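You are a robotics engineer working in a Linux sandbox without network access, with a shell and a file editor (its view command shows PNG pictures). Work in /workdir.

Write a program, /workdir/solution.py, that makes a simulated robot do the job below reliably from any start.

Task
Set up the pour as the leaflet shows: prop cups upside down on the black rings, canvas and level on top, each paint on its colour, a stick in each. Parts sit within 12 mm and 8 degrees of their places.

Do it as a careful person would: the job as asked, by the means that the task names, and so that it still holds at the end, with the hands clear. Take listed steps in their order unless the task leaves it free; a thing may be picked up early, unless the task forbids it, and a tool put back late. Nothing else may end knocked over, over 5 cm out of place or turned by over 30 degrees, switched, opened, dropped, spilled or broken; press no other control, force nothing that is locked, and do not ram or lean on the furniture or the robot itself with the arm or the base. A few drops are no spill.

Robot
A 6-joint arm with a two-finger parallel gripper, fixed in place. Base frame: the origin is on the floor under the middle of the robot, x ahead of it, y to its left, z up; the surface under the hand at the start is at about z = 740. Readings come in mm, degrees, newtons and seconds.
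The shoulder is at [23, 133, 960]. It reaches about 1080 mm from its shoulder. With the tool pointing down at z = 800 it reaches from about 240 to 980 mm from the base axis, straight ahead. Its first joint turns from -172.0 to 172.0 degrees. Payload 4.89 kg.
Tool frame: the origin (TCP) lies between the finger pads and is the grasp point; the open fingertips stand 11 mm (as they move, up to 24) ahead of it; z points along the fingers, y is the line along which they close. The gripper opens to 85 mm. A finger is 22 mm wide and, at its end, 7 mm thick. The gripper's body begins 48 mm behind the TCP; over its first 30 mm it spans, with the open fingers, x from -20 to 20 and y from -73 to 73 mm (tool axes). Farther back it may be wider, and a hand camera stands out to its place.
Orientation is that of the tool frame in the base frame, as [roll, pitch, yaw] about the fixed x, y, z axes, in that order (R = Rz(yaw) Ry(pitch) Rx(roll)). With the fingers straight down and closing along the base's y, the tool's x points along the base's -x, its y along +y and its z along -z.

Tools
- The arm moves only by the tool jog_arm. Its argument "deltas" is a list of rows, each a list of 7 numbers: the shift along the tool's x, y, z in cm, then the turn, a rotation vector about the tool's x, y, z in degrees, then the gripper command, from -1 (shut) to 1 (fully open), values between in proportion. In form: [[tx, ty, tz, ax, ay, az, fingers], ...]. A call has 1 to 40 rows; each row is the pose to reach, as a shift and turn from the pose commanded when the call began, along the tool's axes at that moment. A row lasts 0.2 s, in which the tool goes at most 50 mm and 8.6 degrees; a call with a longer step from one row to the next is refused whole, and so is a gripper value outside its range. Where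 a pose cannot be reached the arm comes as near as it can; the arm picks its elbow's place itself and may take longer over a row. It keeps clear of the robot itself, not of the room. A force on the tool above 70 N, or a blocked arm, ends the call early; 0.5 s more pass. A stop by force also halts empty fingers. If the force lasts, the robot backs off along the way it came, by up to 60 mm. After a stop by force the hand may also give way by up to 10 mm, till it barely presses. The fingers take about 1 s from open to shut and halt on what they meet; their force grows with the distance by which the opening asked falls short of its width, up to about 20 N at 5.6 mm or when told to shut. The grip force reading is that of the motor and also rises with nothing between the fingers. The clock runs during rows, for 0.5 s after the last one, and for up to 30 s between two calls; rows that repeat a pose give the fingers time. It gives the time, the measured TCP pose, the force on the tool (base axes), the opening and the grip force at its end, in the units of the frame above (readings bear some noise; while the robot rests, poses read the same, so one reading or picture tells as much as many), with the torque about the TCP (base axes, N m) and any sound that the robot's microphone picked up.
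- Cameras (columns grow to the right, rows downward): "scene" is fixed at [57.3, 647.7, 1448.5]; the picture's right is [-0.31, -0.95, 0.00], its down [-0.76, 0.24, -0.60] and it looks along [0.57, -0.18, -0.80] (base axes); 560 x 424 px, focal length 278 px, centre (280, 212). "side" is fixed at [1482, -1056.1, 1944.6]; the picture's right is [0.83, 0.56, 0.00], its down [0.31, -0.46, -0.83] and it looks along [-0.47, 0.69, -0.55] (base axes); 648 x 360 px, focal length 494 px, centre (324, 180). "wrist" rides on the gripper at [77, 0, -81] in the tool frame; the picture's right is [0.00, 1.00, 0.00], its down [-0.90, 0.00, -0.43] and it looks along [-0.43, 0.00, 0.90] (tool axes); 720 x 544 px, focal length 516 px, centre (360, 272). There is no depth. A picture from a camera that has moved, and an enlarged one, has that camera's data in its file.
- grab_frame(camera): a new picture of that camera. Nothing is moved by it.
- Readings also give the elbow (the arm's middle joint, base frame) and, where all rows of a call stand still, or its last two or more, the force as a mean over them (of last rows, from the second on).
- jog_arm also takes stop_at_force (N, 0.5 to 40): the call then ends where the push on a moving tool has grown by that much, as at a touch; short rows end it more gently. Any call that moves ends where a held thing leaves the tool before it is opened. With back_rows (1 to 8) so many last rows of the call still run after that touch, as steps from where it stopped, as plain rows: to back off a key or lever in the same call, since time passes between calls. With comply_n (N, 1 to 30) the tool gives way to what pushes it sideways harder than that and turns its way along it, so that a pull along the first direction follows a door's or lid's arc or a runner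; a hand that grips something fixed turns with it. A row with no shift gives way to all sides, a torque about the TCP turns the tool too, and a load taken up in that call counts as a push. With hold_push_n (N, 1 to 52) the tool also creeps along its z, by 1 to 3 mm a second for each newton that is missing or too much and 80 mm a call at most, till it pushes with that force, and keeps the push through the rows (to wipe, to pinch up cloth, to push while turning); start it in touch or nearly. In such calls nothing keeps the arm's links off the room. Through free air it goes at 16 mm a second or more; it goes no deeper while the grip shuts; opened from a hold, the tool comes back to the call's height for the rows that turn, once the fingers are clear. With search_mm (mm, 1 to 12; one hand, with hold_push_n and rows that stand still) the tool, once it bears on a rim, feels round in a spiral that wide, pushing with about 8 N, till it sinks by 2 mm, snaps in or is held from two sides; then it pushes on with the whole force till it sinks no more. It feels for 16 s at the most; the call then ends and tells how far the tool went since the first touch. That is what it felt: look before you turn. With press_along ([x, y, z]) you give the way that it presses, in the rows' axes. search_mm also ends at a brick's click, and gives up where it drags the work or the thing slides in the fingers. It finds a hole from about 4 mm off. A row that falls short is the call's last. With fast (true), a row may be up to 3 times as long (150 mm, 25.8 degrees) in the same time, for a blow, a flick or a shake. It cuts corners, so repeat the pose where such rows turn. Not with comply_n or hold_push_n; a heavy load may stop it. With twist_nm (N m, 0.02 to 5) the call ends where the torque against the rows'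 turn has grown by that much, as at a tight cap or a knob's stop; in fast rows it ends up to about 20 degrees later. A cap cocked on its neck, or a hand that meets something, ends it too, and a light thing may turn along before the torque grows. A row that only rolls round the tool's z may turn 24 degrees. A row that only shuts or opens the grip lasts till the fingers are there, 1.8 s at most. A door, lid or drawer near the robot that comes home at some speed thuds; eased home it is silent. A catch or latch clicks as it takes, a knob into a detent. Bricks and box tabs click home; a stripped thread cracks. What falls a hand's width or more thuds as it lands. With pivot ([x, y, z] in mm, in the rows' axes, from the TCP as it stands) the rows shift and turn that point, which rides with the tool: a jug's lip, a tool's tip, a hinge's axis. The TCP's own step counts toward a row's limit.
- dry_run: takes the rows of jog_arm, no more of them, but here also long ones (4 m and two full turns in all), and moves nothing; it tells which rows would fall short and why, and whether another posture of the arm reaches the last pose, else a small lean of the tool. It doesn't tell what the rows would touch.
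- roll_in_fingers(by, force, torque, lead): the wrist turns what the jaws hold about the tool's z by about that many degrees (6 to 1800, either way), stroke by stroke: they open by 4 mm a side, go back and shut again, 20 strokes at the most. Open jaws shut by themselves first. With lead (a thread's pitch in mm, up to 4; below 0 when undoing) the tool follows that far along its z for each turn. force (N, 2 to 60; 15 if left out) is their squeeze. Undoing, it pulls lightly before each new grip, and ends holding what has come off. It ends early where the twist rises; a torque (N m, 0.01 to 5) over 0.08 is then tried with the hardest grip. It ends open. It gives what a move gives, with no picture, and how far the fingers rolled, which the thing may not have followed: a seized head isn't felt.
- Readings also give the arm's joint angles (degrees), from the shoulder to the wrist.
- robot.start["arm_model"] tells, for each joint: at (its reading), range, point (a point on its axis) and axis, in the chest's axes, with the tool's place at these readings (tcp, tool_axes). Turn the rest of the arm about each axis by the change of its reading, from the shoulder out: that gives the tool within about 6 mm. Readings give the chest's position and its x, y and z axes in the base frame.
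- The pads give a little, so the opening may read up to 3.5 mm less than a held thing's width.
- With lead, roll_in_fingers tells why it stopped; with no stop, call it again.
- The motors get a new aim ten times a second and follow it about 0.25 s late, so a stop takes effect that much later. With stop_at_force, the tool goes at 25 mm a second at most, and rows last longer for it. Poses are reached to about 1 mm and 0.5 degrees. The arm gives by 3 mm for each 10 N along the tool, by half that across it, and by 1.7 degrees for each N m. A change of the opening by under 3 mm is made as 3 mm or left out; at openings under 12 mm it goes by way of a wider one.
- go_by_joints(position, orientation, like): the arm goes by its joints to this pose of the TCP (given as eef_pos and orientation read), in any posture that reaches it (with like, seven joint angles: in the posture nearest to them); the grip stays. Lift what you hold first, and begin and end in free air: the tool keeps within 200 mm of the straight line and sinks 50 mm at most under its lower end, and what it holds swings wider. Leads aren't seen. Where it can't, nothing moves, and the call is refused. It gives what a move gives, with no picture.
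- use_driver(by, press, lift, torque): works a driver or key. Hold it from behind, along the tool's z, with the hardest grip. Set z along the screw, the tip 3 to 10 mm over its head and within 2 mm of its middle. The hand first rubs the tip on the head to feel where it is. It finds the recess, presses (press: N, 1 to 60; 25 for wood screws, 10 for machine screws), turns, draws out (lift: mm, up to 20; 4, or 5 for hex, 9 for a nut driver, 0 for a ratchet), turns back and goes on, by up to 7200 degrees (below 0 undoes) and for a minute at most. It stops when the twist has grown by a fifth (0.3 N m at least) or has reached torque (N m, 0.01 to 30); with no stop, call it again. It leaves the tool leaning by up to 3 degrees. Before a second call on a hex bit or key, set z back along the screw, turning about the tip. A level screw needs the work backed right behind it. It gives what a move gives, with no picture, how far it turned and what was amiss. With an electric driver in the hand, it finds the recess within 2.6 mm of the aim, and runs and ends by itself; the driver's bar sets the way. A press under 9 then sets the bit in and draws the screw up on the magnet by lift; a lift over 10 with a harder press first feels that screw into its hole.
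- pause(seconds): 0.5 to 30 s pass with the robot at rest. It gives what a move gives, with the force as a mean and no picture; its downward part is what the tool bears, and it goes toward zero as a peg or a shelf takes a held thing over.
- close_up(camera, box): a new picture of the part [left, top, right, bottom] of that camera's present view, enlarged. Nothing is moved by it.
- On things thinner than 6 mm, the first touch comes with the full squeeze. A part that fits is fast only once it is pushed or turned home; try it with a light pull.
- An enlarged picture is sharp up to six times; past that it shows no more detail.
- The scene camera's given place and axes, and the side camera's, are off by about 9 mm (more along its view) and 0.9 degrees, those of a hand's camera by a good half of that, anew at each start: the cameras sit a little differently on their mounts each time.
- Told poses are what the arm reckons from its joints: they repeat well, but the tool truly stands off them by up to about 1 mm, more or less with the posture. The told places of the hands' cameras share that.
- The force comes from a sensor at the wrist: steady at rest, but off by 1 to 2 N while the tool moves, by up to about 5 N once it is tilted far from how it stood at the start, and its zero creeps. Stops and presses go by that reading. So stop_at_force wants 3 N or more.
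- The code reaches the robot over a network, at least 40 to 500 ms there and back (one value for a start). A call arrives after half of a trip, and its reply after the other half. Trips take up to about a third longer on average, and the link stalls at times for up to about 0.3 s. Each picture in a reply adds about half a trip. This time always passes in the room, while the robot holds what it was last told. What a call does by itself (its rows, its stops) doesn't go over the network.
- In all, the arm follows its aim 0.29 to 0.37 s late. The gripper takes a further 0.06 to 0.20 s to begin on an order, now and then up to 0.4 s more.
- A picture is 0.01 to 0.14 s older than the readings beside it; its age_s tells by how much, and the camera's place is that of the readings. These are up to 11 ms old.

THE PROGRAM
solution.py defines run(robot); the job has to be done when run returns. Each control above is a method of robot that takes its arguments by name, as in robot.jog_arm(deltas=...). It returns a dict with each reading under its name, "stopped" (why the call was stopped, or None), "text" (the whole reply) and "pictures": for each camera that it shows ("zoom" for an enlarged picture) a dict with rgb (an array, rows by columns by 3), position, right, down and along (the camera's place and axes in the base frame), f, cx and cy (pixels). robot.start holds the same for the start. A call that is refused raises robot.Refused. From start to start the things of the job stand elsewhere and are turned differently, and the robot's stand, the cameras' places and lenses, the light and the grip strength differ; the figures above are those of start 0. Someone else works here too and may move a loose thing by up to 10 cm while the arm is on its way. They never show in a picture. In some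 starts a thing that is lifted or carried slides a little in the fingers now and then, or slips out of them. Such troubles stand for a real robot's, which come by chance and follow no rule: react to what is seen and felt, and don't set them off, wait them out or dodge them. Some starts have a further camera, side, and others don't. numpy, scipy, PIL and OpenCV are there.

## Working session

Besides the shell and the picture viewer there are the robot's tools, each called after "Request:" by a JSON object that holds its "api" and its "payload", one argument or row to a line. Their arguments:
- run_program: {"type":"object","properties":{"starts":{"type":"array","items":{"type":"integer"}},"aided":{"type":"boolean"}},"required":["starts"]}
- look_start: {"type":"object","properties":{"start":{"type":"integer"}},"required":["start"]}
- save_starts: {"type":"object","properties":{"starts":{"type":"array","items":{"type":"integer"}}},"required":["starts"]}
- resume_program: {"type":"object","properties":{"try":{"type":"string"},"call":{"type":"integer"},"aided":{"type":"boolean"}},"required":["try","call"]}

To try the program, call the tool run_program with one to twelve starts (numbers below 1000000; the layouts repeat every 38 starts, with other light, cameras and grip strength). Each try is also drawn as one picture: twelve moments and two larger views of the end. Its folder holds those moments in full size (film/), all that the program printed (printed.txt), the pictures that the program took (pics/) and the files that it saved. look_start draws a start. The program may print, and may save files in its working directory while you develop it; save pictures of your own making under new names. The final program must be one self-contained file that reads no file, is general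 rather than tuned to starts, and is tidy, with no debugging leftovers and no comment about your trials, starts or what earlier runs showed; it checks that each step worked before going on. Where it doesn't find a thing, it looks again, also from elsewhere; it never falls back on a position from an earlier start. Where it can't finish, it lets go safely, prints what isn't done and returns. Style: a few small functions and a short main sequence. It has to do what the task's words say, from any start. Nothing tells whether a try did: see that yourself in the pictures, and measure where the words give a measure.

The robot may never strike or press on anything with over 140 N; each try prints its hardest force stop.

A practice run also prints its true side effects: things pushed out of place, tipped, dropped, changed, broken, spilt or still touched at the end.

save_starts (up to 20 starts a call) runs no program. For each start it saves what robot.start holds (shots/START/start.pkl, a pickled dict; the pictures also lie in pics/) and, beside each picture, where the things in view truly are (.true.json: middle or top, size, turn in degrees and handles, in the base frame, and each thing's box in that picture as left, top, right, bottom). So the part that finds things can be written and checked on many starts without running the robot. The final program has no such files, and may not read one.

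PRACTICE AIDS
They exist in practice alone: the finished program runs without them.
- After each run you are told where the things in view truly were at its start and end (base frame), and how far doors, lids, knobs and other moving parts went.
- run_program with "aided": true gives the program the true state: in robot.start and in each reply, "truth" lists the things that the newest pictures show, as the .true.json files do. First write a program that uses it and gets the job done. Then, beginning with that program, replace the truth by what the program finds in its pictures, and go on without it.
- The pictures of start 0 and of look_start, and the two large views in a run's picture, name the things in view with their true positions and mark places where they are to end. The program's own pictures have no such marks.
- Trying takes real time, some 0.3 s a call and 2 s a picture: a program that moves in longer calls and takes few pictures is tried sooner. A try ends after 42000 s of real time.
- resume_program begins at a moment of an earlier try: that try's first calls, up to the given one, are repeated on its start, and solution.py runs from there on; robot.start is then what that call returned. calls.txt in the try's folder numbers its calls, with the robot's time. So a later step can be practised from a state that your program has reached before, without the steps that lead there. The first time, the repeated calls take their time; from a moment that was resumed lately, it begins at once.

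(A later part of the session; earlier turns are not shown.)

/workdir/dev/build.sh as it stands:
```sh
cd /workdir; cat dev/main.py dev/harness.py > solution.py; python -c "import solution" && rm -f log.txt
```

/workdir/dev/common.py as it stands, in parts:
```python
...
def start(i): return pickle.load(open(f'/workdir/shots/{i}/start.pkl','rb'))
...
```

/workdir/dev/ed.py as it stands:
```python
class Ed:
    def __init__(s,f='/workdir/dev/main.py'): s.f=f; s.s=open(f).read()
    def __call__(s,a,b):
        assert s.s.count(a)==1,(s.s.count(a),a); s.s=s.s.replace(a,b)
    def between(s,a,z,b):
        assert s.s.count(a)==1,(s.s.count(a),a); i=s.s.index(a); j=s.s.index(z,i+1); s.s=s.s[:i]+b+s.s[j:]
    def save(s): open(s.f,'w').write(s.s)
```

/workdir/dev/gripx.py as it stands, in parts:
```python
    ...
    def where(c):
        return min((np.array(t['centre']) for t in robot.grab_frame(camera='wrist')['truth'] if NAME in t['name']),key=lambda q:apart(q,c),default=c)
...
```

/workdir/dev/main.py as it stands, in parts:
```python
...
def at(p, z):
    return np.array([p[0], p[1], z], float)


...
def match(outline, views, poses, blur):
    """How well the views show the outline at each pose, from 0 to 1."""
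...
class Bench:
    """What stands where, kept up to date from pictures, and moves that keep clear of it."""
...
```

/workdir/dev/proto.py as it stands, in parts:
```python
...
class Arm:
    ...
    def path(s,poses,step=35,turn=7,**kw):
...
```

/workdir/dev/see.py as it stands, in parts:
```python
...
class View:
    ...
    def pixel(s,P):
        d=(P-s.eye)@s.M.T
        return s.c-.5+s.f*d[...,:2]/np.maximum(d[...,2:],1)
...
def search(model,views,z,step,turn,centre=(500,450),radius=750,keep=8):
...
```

```bash
cd /workdir && cat dev/s203.py; cat dev/sum.py; ls runs/055_start203 | head; ls runs/055_start203/pics 2>/dev/null | head -3; ls shots | head -50 | tr '\n' ' '
```

```text
from rl import *
fs=sorted(glob.glob('/workdir/runs/055_start203/pics/*_wrist.png'))[1:]
V=[View(loadpic(f),85,np.zeros(6)) for f in fs]
m,t=calibrate(V[:8],np.array([477,470,744,146.]))
for v in V: v.set_mount(m)
T=[(490,134),(776,50),(592,190),(899,272)]
if __name__=='__main__':
  print(m,t)
  for p in T:
    q,s=PAINT.refine(V[:8],np.array([*p,740,0.]),3); print(p,q,'%.2f'%s,'all %.2f'%PAINT.refine(V,q,3)[1],' '.join('%.2f'%match(PAINT.outline,[v],q,2) for v in V))
  print([(p[:2].round(),round(s,2)) for p,s in PAINT.search(V[:8],at(Bench.MIDDLE,740),720,12)])
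  tile([draw(V[i],[]) for i in (0,1,2,7,12,13)],3,560)
import sys,re,glob
for d in sorted(glob.glob('/workdir/runs/%s*'%sys.argv[1]),key=lambda d:int(d.split('start')[1])):
    L=open(d+'/log.txt').read().split('\n'); out=[]; n=0
    pr=open(d+'/printed.txt').read().strip()
    takes=sum('take/grip' in l and 'jog' in l for l in L)
    low=[]
    for l in L:
        m=re.match(r'(\d+) ',l)
        if m: n=int(m.group(1))
        if 'HEARD' in l: out.append('%d %s %s'%(n,l.split()[3],l.split('HEARD:')[1]))
        elif 'JUMP' in l: out.append('%d'%n+' '.join(re.sub(r'\[.*\]','',l).split()[1:-1]).join((' ','')))
        elif 'SWAP' in l: out.append('%d'%n+l)
        elif 'REFUSED' in l: out.append(l[:150])
        elif 'PIC' in l and 'seek' in l: out.append('%d seek'%n)
        elif 'STOP' in l and not (re.search(r' (put/carry/move|\S*stand_stick|carry_canvas/move) ',l) and 'force on the tool changed' in l) and 'grip' not in l.split()[3]: out.append('%d STOP %s %s'%(n,l.split()[3],re.search(r'g[\d.]+/[\d.]+',l).group(0)))
        m=re.search(r'saw (\w+).* s([\d.]+)',l)
        if m and float(m.group(2))<.38: low.append('%d:%s%s'%(n,m.group(1)[:3],m.group(2)[1:]))
    print(d.split('/')[-1],'n',n,'takes',takes,'' if pr=='The pour is set up.' else pr[-200:],'|','; '.join(out[:14]),('| low '+' '.join(low[:6])) if low else '')
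calls.txt
film.png
log.txt
printed.txt
solution.py
0 1 10 11 12 13 14 15 16 17 18 19 2 20 21 22 23 24 25 26 27 28 29 3 30 31 32 33 34 35 36 37 4 5 6 7 8 9 
```

```bash
cd /workdir && cat dev/common.py | head -30; ls shots/0 shots/0/pics; cat > dev/mem.py <<'E'
import sys,resource,time,pickle; sys.path.insert(0,'/workdir/dev')
import importlib; M=importlib.import_module(sys.argv[1]); import numpy as np
def rss(): return resource.getrusage(resource.RUSAGE_SELF).ru_maxrss//1024
print('import',rss())
V=[M.View(pickle.load(open('/workdir/shots/%d/start.pkl'%i,'rb'))['pictures']['wrist'],85,np.zeros(6)) for i in range(12)]
print('views',rss(),V[0].maps.dtype)
for name,kind,z,count in M.WANTED:
    t=time.process_time(); r=kind.search(V,M.at(M.Bench.MIDDLE,z),720,2*count+4); print(name,rss(),'%.1fs'%(time.process_time()-t),np.round(r[0][0],2),round(r[0][1],4))
E
OMP_NUM_THREADS=1 python dev/mem.py main
```

```text
import pickle,json,numpy as np,cv2,glob,os
def truth(i):
    T={}
    for c in ('scene','wrist','side'):
        f=f'/workdir/shots/{i}/pics/000_{c}.true.json'
        if os.path.exists(f):
            for t in json.load(open(f))['things']: T[(t['name'],tuple(t['centre']))]=t
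    return list(T.values())
def start(i): return pickle.load(open(f'/workdir/shots/{i}/start.pkl','rb'))
def loadpic(png):
    d=json.load(open(png[:-4]+'.json')); d={k:(np.array(v) if isinstance(v,list) else v) for k,v in d.items()}
    d['rgb']=cv2.imread(png)[:,:,::-1].copy(); return d
def proj(c,P):
    d=np.asarray(P,float)-c['position']; z=d@c['along']
    return np.stack([c['cx']+c['f']*(d@c['right'])/z,c['cy']+c['f']*(d@c['down'])/z],-1)
def hit(c,uv,z):
    uv=np.asarray(uv,float); r=c['along']+((uv[...,0]-c['cx'])/c['f'])[...,None]*c['right']+((uv[...,1]-c['cy'])/c['f'])[...,None]*c['down']
    return c['position']+r*((z-c['position'][2])/r[...,2])[...,None]
shots/0:
pics
start.pkl

shots/0/pics:
000_scene.json
000_scene.png
000_scene.true.json
000_side.json
000_side.png
000_side.true.json
000_wrist.json
000_wrist.png
000_wrist.true.json
import 90
views 273 float32
canvas 274 11.0s [180.15 707.62 780.    45.71] 0.4273
prop cup 407 2.1s [478.65 656.78 740.     0.  ] 0.2099
paint cup 436 2.5s [919.97 257.46 740.     0.  ] 0.4687
level 436 19.0s [649.27 503.18 740.   112.19] 0.1115
stick holder 436 18.5s [968.19 -89.95 740.    45.84] 0.4482
leaflet 436 24.6s [-51.3  591.32 740.   300.64] 0.4806
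```

```bash
cd /workdir/dev && python - <<'E'
from ed import Ed
rep=Ed()
rep("""        self.maps = np.stack([light / .25, -light / .3, *colours, np.where(colours[-1] > .3, hue, np.nan)])
""","""        self.maps = np.array([light / .25, -light / .3, *colours, np.where(colours[-1] > .3, hue, np.nan)], np.float16)
""")
rep("""        return self.maps[feature, pixel[..., 1], pixel[..., 0]]
""","""        return self.maps[feature, pixel[..., 1], pixel[..., 0]].astype(np.float32)
""")
rep("""        sparse = self.outline[::max(1, len(self.outline) // 24)]
        scores = np.array([match(sparse, views, np.c_[places, np.full(len(places), yaw)], .8 * self.grid) for yaw in yaws])
""","""        sparse, batches = self.outline[::max(1, len(self.outline) // 24)], np.array_split(places, len(places) // 1000 + 1)
        scores = np.block([[match(sparse, views, np.insert(batch, 3, yaw, 1), .8 * self.grid) for batch in batches]
                           for yaw in yaws])
""")
rep.save()
E
cd /workdir; OMP_NUM_THREADS=1 python dev/mem.py main
```

```text
import 90
views 215 float16
canvas 215 8.7s [180.59 707.36 780.    45.51] 0.4291
prop cup 215 1.8s [478.64 656.78 740.     0.  ] 0.2099
paint cup 215 2.2s [919.69 257.18 740.     0.  ] 0.4862
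level 215 18.0s [649.36 503.14 740.   112.95] 0.1128
stick holder 215 18.7s [968.19 -89.95 740.    45.84] 0.4482
leaflet 215 25.0s [-48.37 591.53 740.   299.94] 0.4669
```

```bash
cd /workdir && bash dev/build.sh && wc -l solution.py
```

```text
1196 solution.py
```

Request:
{"api": "run_program", "payload": {
  "starts": [225,217],
  "aided": false
}}

```text
start 225: the program ran to its end; ended at 866 s after 360 calls; force stops 0; side effects: none; picture: runs/057_start225/film.png
truly, at the start (base frame, mm): marked pouring tray middle [558.0, 368.0, 746.0], turned -44.0 degrees; empty prop cup middle [577.0, 631.0, 768.0], turned -32.0 degrees; empty prop cup middle [397.0, 657.0, 768.0], turned -28.0 degrees; empty prop cup middle [520.0, 723.0, 768.0], turned -49.0 degrees; empty prop cup middle [537.0, 818.0, 768.0], turned -24.0 degrees; oblong blank canvas middle [282.0, 581.0, 788.0], turned -49.0 degrees; pocket level middle [806.0, 374.0, 754.0], turned -69.0 degrees; pink banded cup middle [1008.0, 45.0, 768.0], turned 40.0 degrees; short stir stick middle [875.0, 209.0, 803.0], turned -42.0 degrees; blue banded cup middle [926.0, -20.0, 768.0], turned 139.0 degrees; purple banded cup middle [1067.0, 214.0, 768.0], turned -174.0 degrees; short stir stick middle [933.0, 158.0, 803.0], turned 138.0 degrees; teal banded cup middle [783.0, 107.0, 768.0], turned 98.0 degrees; canvas rest block middle [282.0, 581.0, 760.0], turned -49.0 degrees
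truly, at the end (base frame, mm): marked pouring tray middle [558.0, 368.0, 746.0], turned -44.0 degrees; empty prop cup middle [477.0, 526.0, 772.0], turned -31.0 degrees; empty prop cup middle [398.0, 443.0, 772.0], turned -25.0 degrees; empty prop cup middle [517.0, 327.0, 772.0], turned -63.0 degrees; empty prop cup middle [597.0, 411.0, 772.0], turned -39.0 degrees; oblong blank canvas middle [502.0, 429.0, 809.0], turned -44.0 degrees; pocket level middle [497.0, 425.0, 831.0], turned 136.0 degrees; pink banded cup middle [654.0, 347.0, 772.0], turned 107.0 degrees; short stir stick middle [596.0, 285.0, 795.0], turned 45.0 degrees; blue banded cup middle [714.0, 289.0, 772.0], turned 139.0 degrees; short stir stick middle [654.0, 227.0, 795.0], turned 47.0 degrees; purple banded cup middle [583.0, 272.0, 772.0], turned -118.0 degrees; short stir stick middle [667.0, 360.0, 794.0], turned 45.0 degrees; teal banded cup middle [642.0, 214.0, 772.0], turned 91.0 degrees; short stir stick middle [726.0, 304.0, 794.0], turned 49.0 degrees
The pour is set up.

start 217: the program ran to its end; ended at 893 s after 371 calls; force stops 0; side effects: none; picture: runs/057_start217/film.png
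truly, at the start (base frame, mm): marked pouring tray middle [552.0, 418.0, 746.0], turned -40.0 degrees; empty prop cup middle [409.0, 653.0, 768.0], turned -56.0 degrees; empty prop cup middle [338.0, 742.0, 768.0], turned -42.0 degrees; empty prop cup middle [479.0, 747.0, 768.0], turned -72.0 degrees; empty prop cup middle [583.0, 802.0, 768.0], turned -39.0 degrees; oblong blank canvas middle [278.0, 579.0, 788.0], turned -58.0 degrees; pocket level middle [574.0, 696.0, 754.0], turned -42.0 degrees; pink banded cup middle [740.0, 62.0, 768.0], turned 164.0 degrees; short stir stick middle [911.0, 306.0, 803.0], turned -70.0 degrees; blue banded cup middle [677.0, 160.0, 768.0], turned -59.0 degrees; short stir stick middle [924.0, 269.0, 803.0], turned -70.0 degrees; purple banded cup middle [855.0, 32.0, 768.0], turned 7.0 degrees; short stir stick middle [937.0, 234.0, 803.0], turned 110.0 degrees; teal banded cup middle [783.0, 235.0, 768.0], turned -69.0 degrees; short stir stick middle [950.0, 197.0, 803.0], turned 110.0 degrees
truly, at the end (base frame, mm): marked pouring tray middle [552.0, 418.0, 746.0], turned -40.0 degrees; empty prop cup middle [386.0, 483.0, 772.0], turned -48.0 degrees; empty prop cup middle [459.0, 569.0, 772.0], turned -45.0 degrees; empty prop cup middle [515.0, 376.0, 772.0], turned -56.0 degrees; empty prop cup middle [587.0, 464.0, 772.0], turned -47.0 degrees; oblong blank canvas middle [488.0, 472.0, 809.0], turned -40.0 degrees; pocket level middle [485.0, 470.0, 831.0], turned 141.0 degrees; pink banded cup middle [651.0, 403.0, 772.0], turned -159.0 degrees; short stir stick middle [597.0, 337.0, 794.0], turned 50.0 degrees; blue banded cup middle [714.0, 351.0, 772.0], turned -67.0 degrees; short stir stick middle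 [658.0, 284.0, 795.0], turned 56.0 degrees; purple banded cup middle [585.0, 323.0, 772.0], turned 36.0 degrees; short stir stick middle [662.0, 417.0, 795.0], turned 50.0 degrees; teal banded cup middle [646.0, 271.0, 772.0], turned -84.0 degrees; short stir stick middle [726.0, 365.0, 794.0], turned 50.0 degrees
The pour is set up.
```

```bash
cd /workdir && python dev/sum.py 057; cat > solution.py <<'E'
def run(robot):
    s = robot.start
    print({k: s[k] for k in ('t', 'eef_pos', 'orientation', 'finger_gap', 'grasp_force', 'stopped') if k in s})
    for t in s.get('truth') or []:
        if 'stick' in t['name']: print(t)
    robot.grab_frame(camera='wrist')
    o = robot.grab_frame(camera='scene')
    for t in o.get('truth') or []:
        if 'stick' in t['name']: print(t)
E
```

```text
057_start217 n 371 takes 27  | 61 prop cup d71.2 s0.57; 71 STOP put/shift/carry/travel g45.3/0.1; 80 seek; 97 STOP put/shift/carry/travel g45.3/0.0; 106 seek; 106 prop cup d19.2 s0.54; 192 STOP put/shift/carry/move g18.0/37.6; 215 STOP put/shift/carry/move g50.8/2.0 | low 58:pro.36 106:pro.30
057_start225 n 360 takes 25  | 54 seek; 105 prop cup d66.1 s0.44; 185 STOP put/shift/carry/move g18.0/26.4; 206 STOP put/shift/carry/travel g50.8/1.5 | low 56:pro.36
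```

Request:
{"api": "resume_program", "payload": {
  "try": "056_start225",
  "call": 295,
  "aided": true
}}

```text
start 225: the program ran to its end; ended at 735 s after 2 calls; force stops 0; side effects: none; picture: runs/058_start225/film.png
truly, at the start (base frame, mm): marked pouring tray middle [558.0, 368.0, 746.0], turned -44.0 degrees; empty prop cup middle [577.0, 631.0, 768.0], turned -32.0 degrees; empty prop cup middle [397.0, 657.0, 768.0], turned -28.0 degrees; empty prop cup middle [520.0, 723.0, 768.0], turned -49.0 degrees; empty prop cup middle [537.0, 818.0, 768.0], turned -24.0 degrees; oblong blank canvas middle [282.0, 581.0, 788.0], turned -49.0 degrees; pocket level middle [806.0, 374.0, 754.0], turned -69.0 degrees; pink banded cup middle [1008.0, 45.0, 768.0], turned 40.0 degrees; short stir stick middle [875.0, 209.0, 803.0], turned -42.0 degrees; blue banded cup middle [926.0, -20.0, 768.0], turned 139.0 degrees; purple banded cup middle [1067.0, 214.0, 768.0], turned -174.0 degrees; short stir stick middle [933.0, 158.0, 803.0], turned 138.0 degrees; teal banded cup middle [783.0, 107.0, 768.0], turned 98.0 degrees; canvas rest block middle [282.0, 581.0, 760.0], turned -49.0 degrees
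truly, at the end (base frame, mm): marked pouring tray middle [558.0, 368.0, 746.0], turned -44.0 degrees; empty prop cup middle [477.0, 526.0, 772.0], turned -31.0 degrees; empty prop cup middle [398.0, 443.0, 772.0], turned -35.0 degrees; empty prop cup middle [517.0, 328.0, 772.0], turned -64.0 degrees; empty prop cup middle [597.0, 410.0, 772.0], turned -39.0 degrees; oblong blank canvas middle [499.0, 427.0, 809.0], turned -45.0 degrees; pocket level middle [499.0, 423.0, 831.0], turned 136.0 degrees; pink banded cup middle [655.0, 347.0, 772.0], turned 107.0 degrees; short stir stick middle [596.0, 283.0, 795.0], turned 46.0 degrees; blue banded cup middle [714.0, 290.0, 772.0], turned 139.0 degrees; short stir stick middle [778.0, 182.0, 741.0], turned 168.0 degrees; purple banded cup middle [583.0, 271.0, 772.0], turned -115.0 degrees; short stir stick middle [936.0, 155.0, 803.0], turned 138.0 degrees; teal banded cup middle [642.0, 214.0, 772.0], turned 91.0 degrees; short stir stick middle [966.0, 128.0, 803.0], turned 139.0 degrees; stick holder middle [922.0, 167.0, 758.0], turned -42.0 degrees
{'t': 734.0, 'eef_pos': [768.2, 260.0, 1001.1], 'orientation': [-179.9, -0.1, 123.2], 'finger_gap': 84.8, 'grasp_force': 0.0, 'stopped': None}
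{'name': 'short stir stick', 'centre': [596.0, 283.0, 795.0], 'size': [114.0, 10.0, 2.0], 'yaw': 46.0, 'tilt': 54, 'foot_top_z': [748.0, 841.0]}
{'name': 'short stir stick', 'centre': [778.0, 182.0, 741.0], 'size': [114.0, 10.0, 2.0], 'yaw': 168.0, 'tilt': 0, 'foot_top_z': [740.0, 742.0]}
{'name': 'short stir stick', 'centre': [936.0, 155.0, 803.0], 'size': [114.0, 10.0, 2.0], 'yaw': 138.0, 'tilt': 90, 'foot_top_z': [746.0, 860.0]}
{'name': 'short stir stick', 'centre': [966.0, 128.0, 803.0], 'size': [114.0, 10.0, 2.0], 'yaw': 139.0, 'tilt': 90, 'foot_top_z': [746.0, 860.0]}
{'name': 'stick holder', 'centre': [922.0, 167.0, 758.0], 'size': [170.0, 50.0, 36.0], 'yaw': -42.0, 'tilt': 0, 'foot_top_z': [740.0, 776.0]}
{'name': 'short stir stick', 'centre': [596.0, 283.0, 795.0], 'size': [114.0, 10.0, 2.0], 'yaw': 46.0, 'tilt': 54, 'foot_top_z': [748.0, 841.0]}
{'name': 'short stir stick', 'centre': [778.0, 182.0, 741.0], 'size': [114.0, 10.0, 2.0], 'yaw': 168.0, 'tilt': 0, 'foot_top_z': [740.0, 742.0]}
{'name': 'short stir stick', 'centre': [936.0, 155.0, 803.0], 'size': [114.0, 10.0, 2.0], 'yaw': 138.0, 'tilt': 90, 'foot_top_z': [746.0, 860.0]}
{'name': 'short stir stick', 'centre': [966.0, 128.0, 803.0], 'size': [114.0, 10.0, 2.0], 'yaw': 139.0, 'tilt': 90, 'foot_top_z': [746.0, 860.0]}
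{'name': 'stick holder', 'centre': [922.0, 167.0, 758.0], 'size': [170.0, 50.0, 36.0], 'yaw': -42.0, 'tilt': 0, 'foot_top_z': [740.0, 776.0]}
```

Request:
{"api": "resume_program", "payload": {
  "try": "056_start225",
  "call": 313,
  "aided": true
}}

```text
start 225: the program ran to its end; ended at 793 s after 2 calls; force stops 0; side effects: pour stick2 is still touched; pour cup teal is still touched; picture: runs/059_start225/film.png
truly, at the start (base frame, mm): marked pouring tray middle [558.0, 368.0, 746.0], turned -44.0 degrees; empty prop cup middle [577.0, 631.0, 768.0], turned -32.0 degrees; empty prop cup middle [397.0, 657.0, 768.0], turned -28.0 degrees; empty prop cup middle [520.0, 723.0, 768.0], turned -49.0 degrees; empty prop cup middle [537.0, 818.0, 768.0], turned -24.0 degrees; oblong blank canvas middle [282.0, 581.0, 788.0], turned -49.0 degrees; pocket level middle [806.0, 374.0, 754.0], turned -69.0 degrees; pink banded cup middle [1008.0, 45.0, 768.0], turned 40.0 degrees; short stir stick middle [875.0, 209.0, 803.0], turned -42.0 degrees; blue banded cup middle [926.0, -20.0, 768.0], turned 139.0 degrees; purple banded cup middle [1067.0, 214.0, 768.0], turned -174.0 degrees; short stir stick middle [933.0, 158.0, 803.0], turned 138.0 degrees; teal banded cup middle [783.0, 107.0, 768.0], turned 98.0 degrees; canvas rest block middle [282.0, 581.0, 760.0], turned -49.0 degrees
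truly, at the end (base frame, mm): marked pouring tray middle [558.0, 368.0, 746.0], turned -44.0 degrees; empty prop cup middle [477.0, 526.0, 772.0], turned -31.0 degrees; empty prop cup middle [398.0, 443.0, 772.0], turned -35.0 degrees; empty prop cup middle [517.0, 328.0, 772.0], turned -64.0 degrees; empty prop cup middle [597.0, 410.0, 772.0], turned -39.0 degrees; oblong blank canvas middle [499.0, 427.0, 809.0], turned -45.0 degrees; pocket level middle [499.0, 423.0, 831.0], turned 136.0 degrees; pink banded cup middle [655.0, 347.0, 772.0], turned 107.0 degrees; short stir stick middle [596.0, 283.0, 795.0], turned 46.0 degrees; blue banded cup middle [714.0, 290.0, 772.0], turned 139.0 degrees; short stir stick middle [778.0, 182.0, 741.0], turned 169.0 degrees; purple banded cup middle [583.0, 271.0, 772.0], turned -115.0 degrees; teal banded cup middle [641.0, 214.0, 773.0], turned 93.0 degrees; short stir stick middle [966.0, 128.0, 803.0], turned 139.0 degrees; stick holder middle [922.0, 167.0, 758.0], turned -42.0 degrees; leaflet middle [896.0, 514.0, 873.0], turned -48.0 degrees
{'t': 792.4, 'eef_pos': [723.7, 192.0, 765.2], 'orientation': [-179.9, -40.1, -11.4], 'finger_gap': 10.0, 'grasp_force': 18.9, 'stopped': None}
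{'name': 'short stir stick', 'centre': [596.0, 283.0, 795.0], 'size': [114.0, 10.0, 2.0], 'yaw': 46.0, 'tilt': 54, 'foot_top_z': [748.0, 841.0]}
{'name': 'short stir stick', 'centre': [778.0, 182.0, 741.0], 'size': [114.0, 10.0, 2.0], 'yaw': 169.0, 'tilt': 0, 'foot_top_z': [740.0, 742.0]}
{'name': 'short stir stick', 'centre': [936.0, 155.0, 803.0], 'size': [114.0, 10.0, 2.0], 'yaw': 138.0, 'tilt': 90, 'foot_top_z': [746.0, 860.0]}
{'name': 'short stir stick', 'centre': [966.0, 128.0, 803.0], 'size': [114.0, 10.0, 2.0], 'yaw': 139.0, 'tilt': 90, 'foot_top_z': [746.0, 860.0]}
{'name': 'stick holder', 'centre': [922.0, 167.0, 758.0], 'size': [170.0, 50.0, 36.0], 'yaw': -42.0, 'tilt': 0, 'foot_top_z': [740.0, 776.0]}
{'name': 'short stir stick', 'centre': [596.0, 283.0, 795.0], 'size': [114.0, 10.0, 2.0], 'yaw': 46.0, 'tilt': 54, 'foot_top_z': [748.0, 841.0]}
{'name': 'short stir stick', 'centre': [778.0, 182.0, 741.0], 'size': [114.0, 10.0, 2.0], 'yaw': 169.0, 'tilt': 0, 'foot_top_z': [740.0, 742.0]}
{'name': 'short stir stick', 'centre': [966.0, 128.0, 803.0], 'size': [114.0, 10.0, 2.0], 'yaw': 139.0, 'tilt': 90, 'foot_top_z': [746.0, 860.0]}
{'name': 'stick holder', 'centre': [922.0, 167.0, 758.0], 'size': [170.0, 50.0, 36.0], 'yaw': -42.0, 'tilt': 0, 'foot_top_z': [740.0, 776.0]}
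```

Request:
{"api": "resume_program", "payload": {
  "try": "056_start225",
  "call": 314,
  "aided": true
}}

```text
start 225: the program ran to its end; ended at 802 s after 2 calls; force stops 0; side effects: pour stick2 is still touched; picture: runs/060_start225/film.png
truly, at the start (base frame, mm): marked pouring tray middle [558.0, 368.0, 746.0], turned -44.0 degrees; empty prop cup middle [577.0, 631.0, 768.0], turned -32.0 degrees; empty prop cup middle [397.0, 657.0, 768.0], turned -28.0 degrees; empty prop cup middle [520.0, 723.0, 768.0], turned -49.0 degrees; empty prop cup middle [537.0, 818.0, 768.0], turned -24.0 degrees; oblong blank canvas middle [282.0, 581.0, 788.0], turned -49.0 degrees; pocket level middle [806.0, 374.0, 754.0], turned -69.0 degrees; pink banded cup middle [1008.0, 45.0, 768.0], turned 40.0 degrees; short stir stick middle [875.0, 209.0, 803.0], turned -42.0 degrees; blue banded cup middle [926.0, -20.0, 768.0], turned 139.0 degrees; purple banded cup middle [1067.0, 214.0, 768.0], turned -174.0 degrees; short stir stick middle [933.0, 158.0, 803.0], turned 138.0 degrees; teal banded cup middle [783.0, 107.0, 768.0], turned 98.0 degrees; canvas rest block middle [282.0, 581.0, 760.0], turned -49.0 degrees
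truly, at the end (base frame, mm): marked pouring tray middle [558.0, 368.0, 746.0], turned -44.0 degrees; empty prop cup middle [477.0, 526.0, 772.0], turned -31.0 degrees; empty prop cup middle [398.0, 443.0, 772.0], turned -35.0 degrees; empty prop cup middle [597.0, 410.0, 772.0], turned -39.0 degrees; oblong blank canvas middle [499.0, 427.0, 809.0], turned -45.0 degrees; pocket level middle [499.0, 423.0, 831.0], turned 136.0 degrees; pink banded cup middle [655.0, 347.0, 772.0], turned 107.0 degrees; short stir stick middle [596.0, 283.0, 795.0], turned 46.0 degrees; blue banded cup middle [714.0, 290.0, 772.0], turned 139.0 degrees; short stir stick middle [635.0, 208.0, 877.0], turned -162.0 degrees; purple banded cup middle [583.0, 271.0, 772.0], turned -115.0 degrees; teal banded cup middle [641.0, 215.0, 772.0], turned 93.0 degrees; short stir stick middle [966.0, 128.0, 803.0], turned 139.0 degrees; stick holder middle [922.0, 167.0, 758.0], turned -42.0 degrees; leaflet middle [896.0, 514.0, 873.0], turned -48.0 degrees
{'t': 800.8, 'eef_pos': [617.8, 190.1, 931.8], 'orientation': [-180.0, 50.1, -133.8], 'finger_gap': 10.0, 'grasp_force': 18.8, 'stopped': None}
{'name': 'short stir stick', 'centre': [596.0, 283.0, 795.0], 'size': [114.0, 10.0, 2.0], 'yaw': 46.0, 'tilt': 54, 'foot_top_z': [748.0, 841.0]}
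{'name': 'short stir stick', 'centre': [635.0, 208.0, 878.0], 'size': [114.0, 10.0, 2.0], 'yaw': -160.0, 'tilt': 90, 'foot_top_z': [821.0, 935.0]}
{'name': 'short stir stick', 'centre': [966.0, 128.0, 803.0], 'size': [114.0, 10.0, 2.0], 'yaw': 139.0, 'tilt': 90, 'foot_top_z': [746.0, 860.0]}
{'name': 'stick holder', 'centre': [922.0, 167.0, 758.0], 'size': [170.0, 50.0, 36.0], 'yaw': -42.0, 'tilt': 0, 'foot_top_z': [740.0, 776.0]}
{'name': 'short stir stick', 'centre': [596.0, 283.0, 795.0], 'size': [114.0, 10.0, 2.0], 'yaw': 46.0, 'tilt': 54, 'foot_top_z': [748.0, 841.0]}
{'name': 'short stir stick', 'centre': [635.0, 208.0, 877.0], 'size': [114.0, 10.0, 2.0], 'yaw': -161.0, 'tilt': 90, 'foot_top_z': [820.0, 934.0]}
{'name': 'short stir stick', 'centre': [966.0, 128.0, 803.0], 'size': [114.0, 10.0, 2.0], 'yaw': 139.0, 'tilt': 90, 'foot_top_z': [746.0, 860.0]}
{'name': 'stick holder', 'centre': [922.0, 167.0, 758.0], 'size': [170.0, 50.0, 36.0], 'yaw': -42.0, 'tilt': 0, 'foot_top_z': [740.0, 776.0]}
```

```bash
cd /workdir && cp dev/main.py dev/main_v061.py && cp dev/main.py solution.py && python -m py_compile solution.py && md5sum solution.py && grep -c harness solution.py; awk '{ if (length($0)>128) print FNR": "length($0) }' solution.py; (nohup bash -c 'for i in $(seq 1 400); do free -m | awk "/Mem/{print \$3}"; sleep 5; done' > /tmp/mem.txt 2>&1 &)
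```

```text
0e0b639a3d18e6f3aa2ad741d97b84c0  solution.py
0
```

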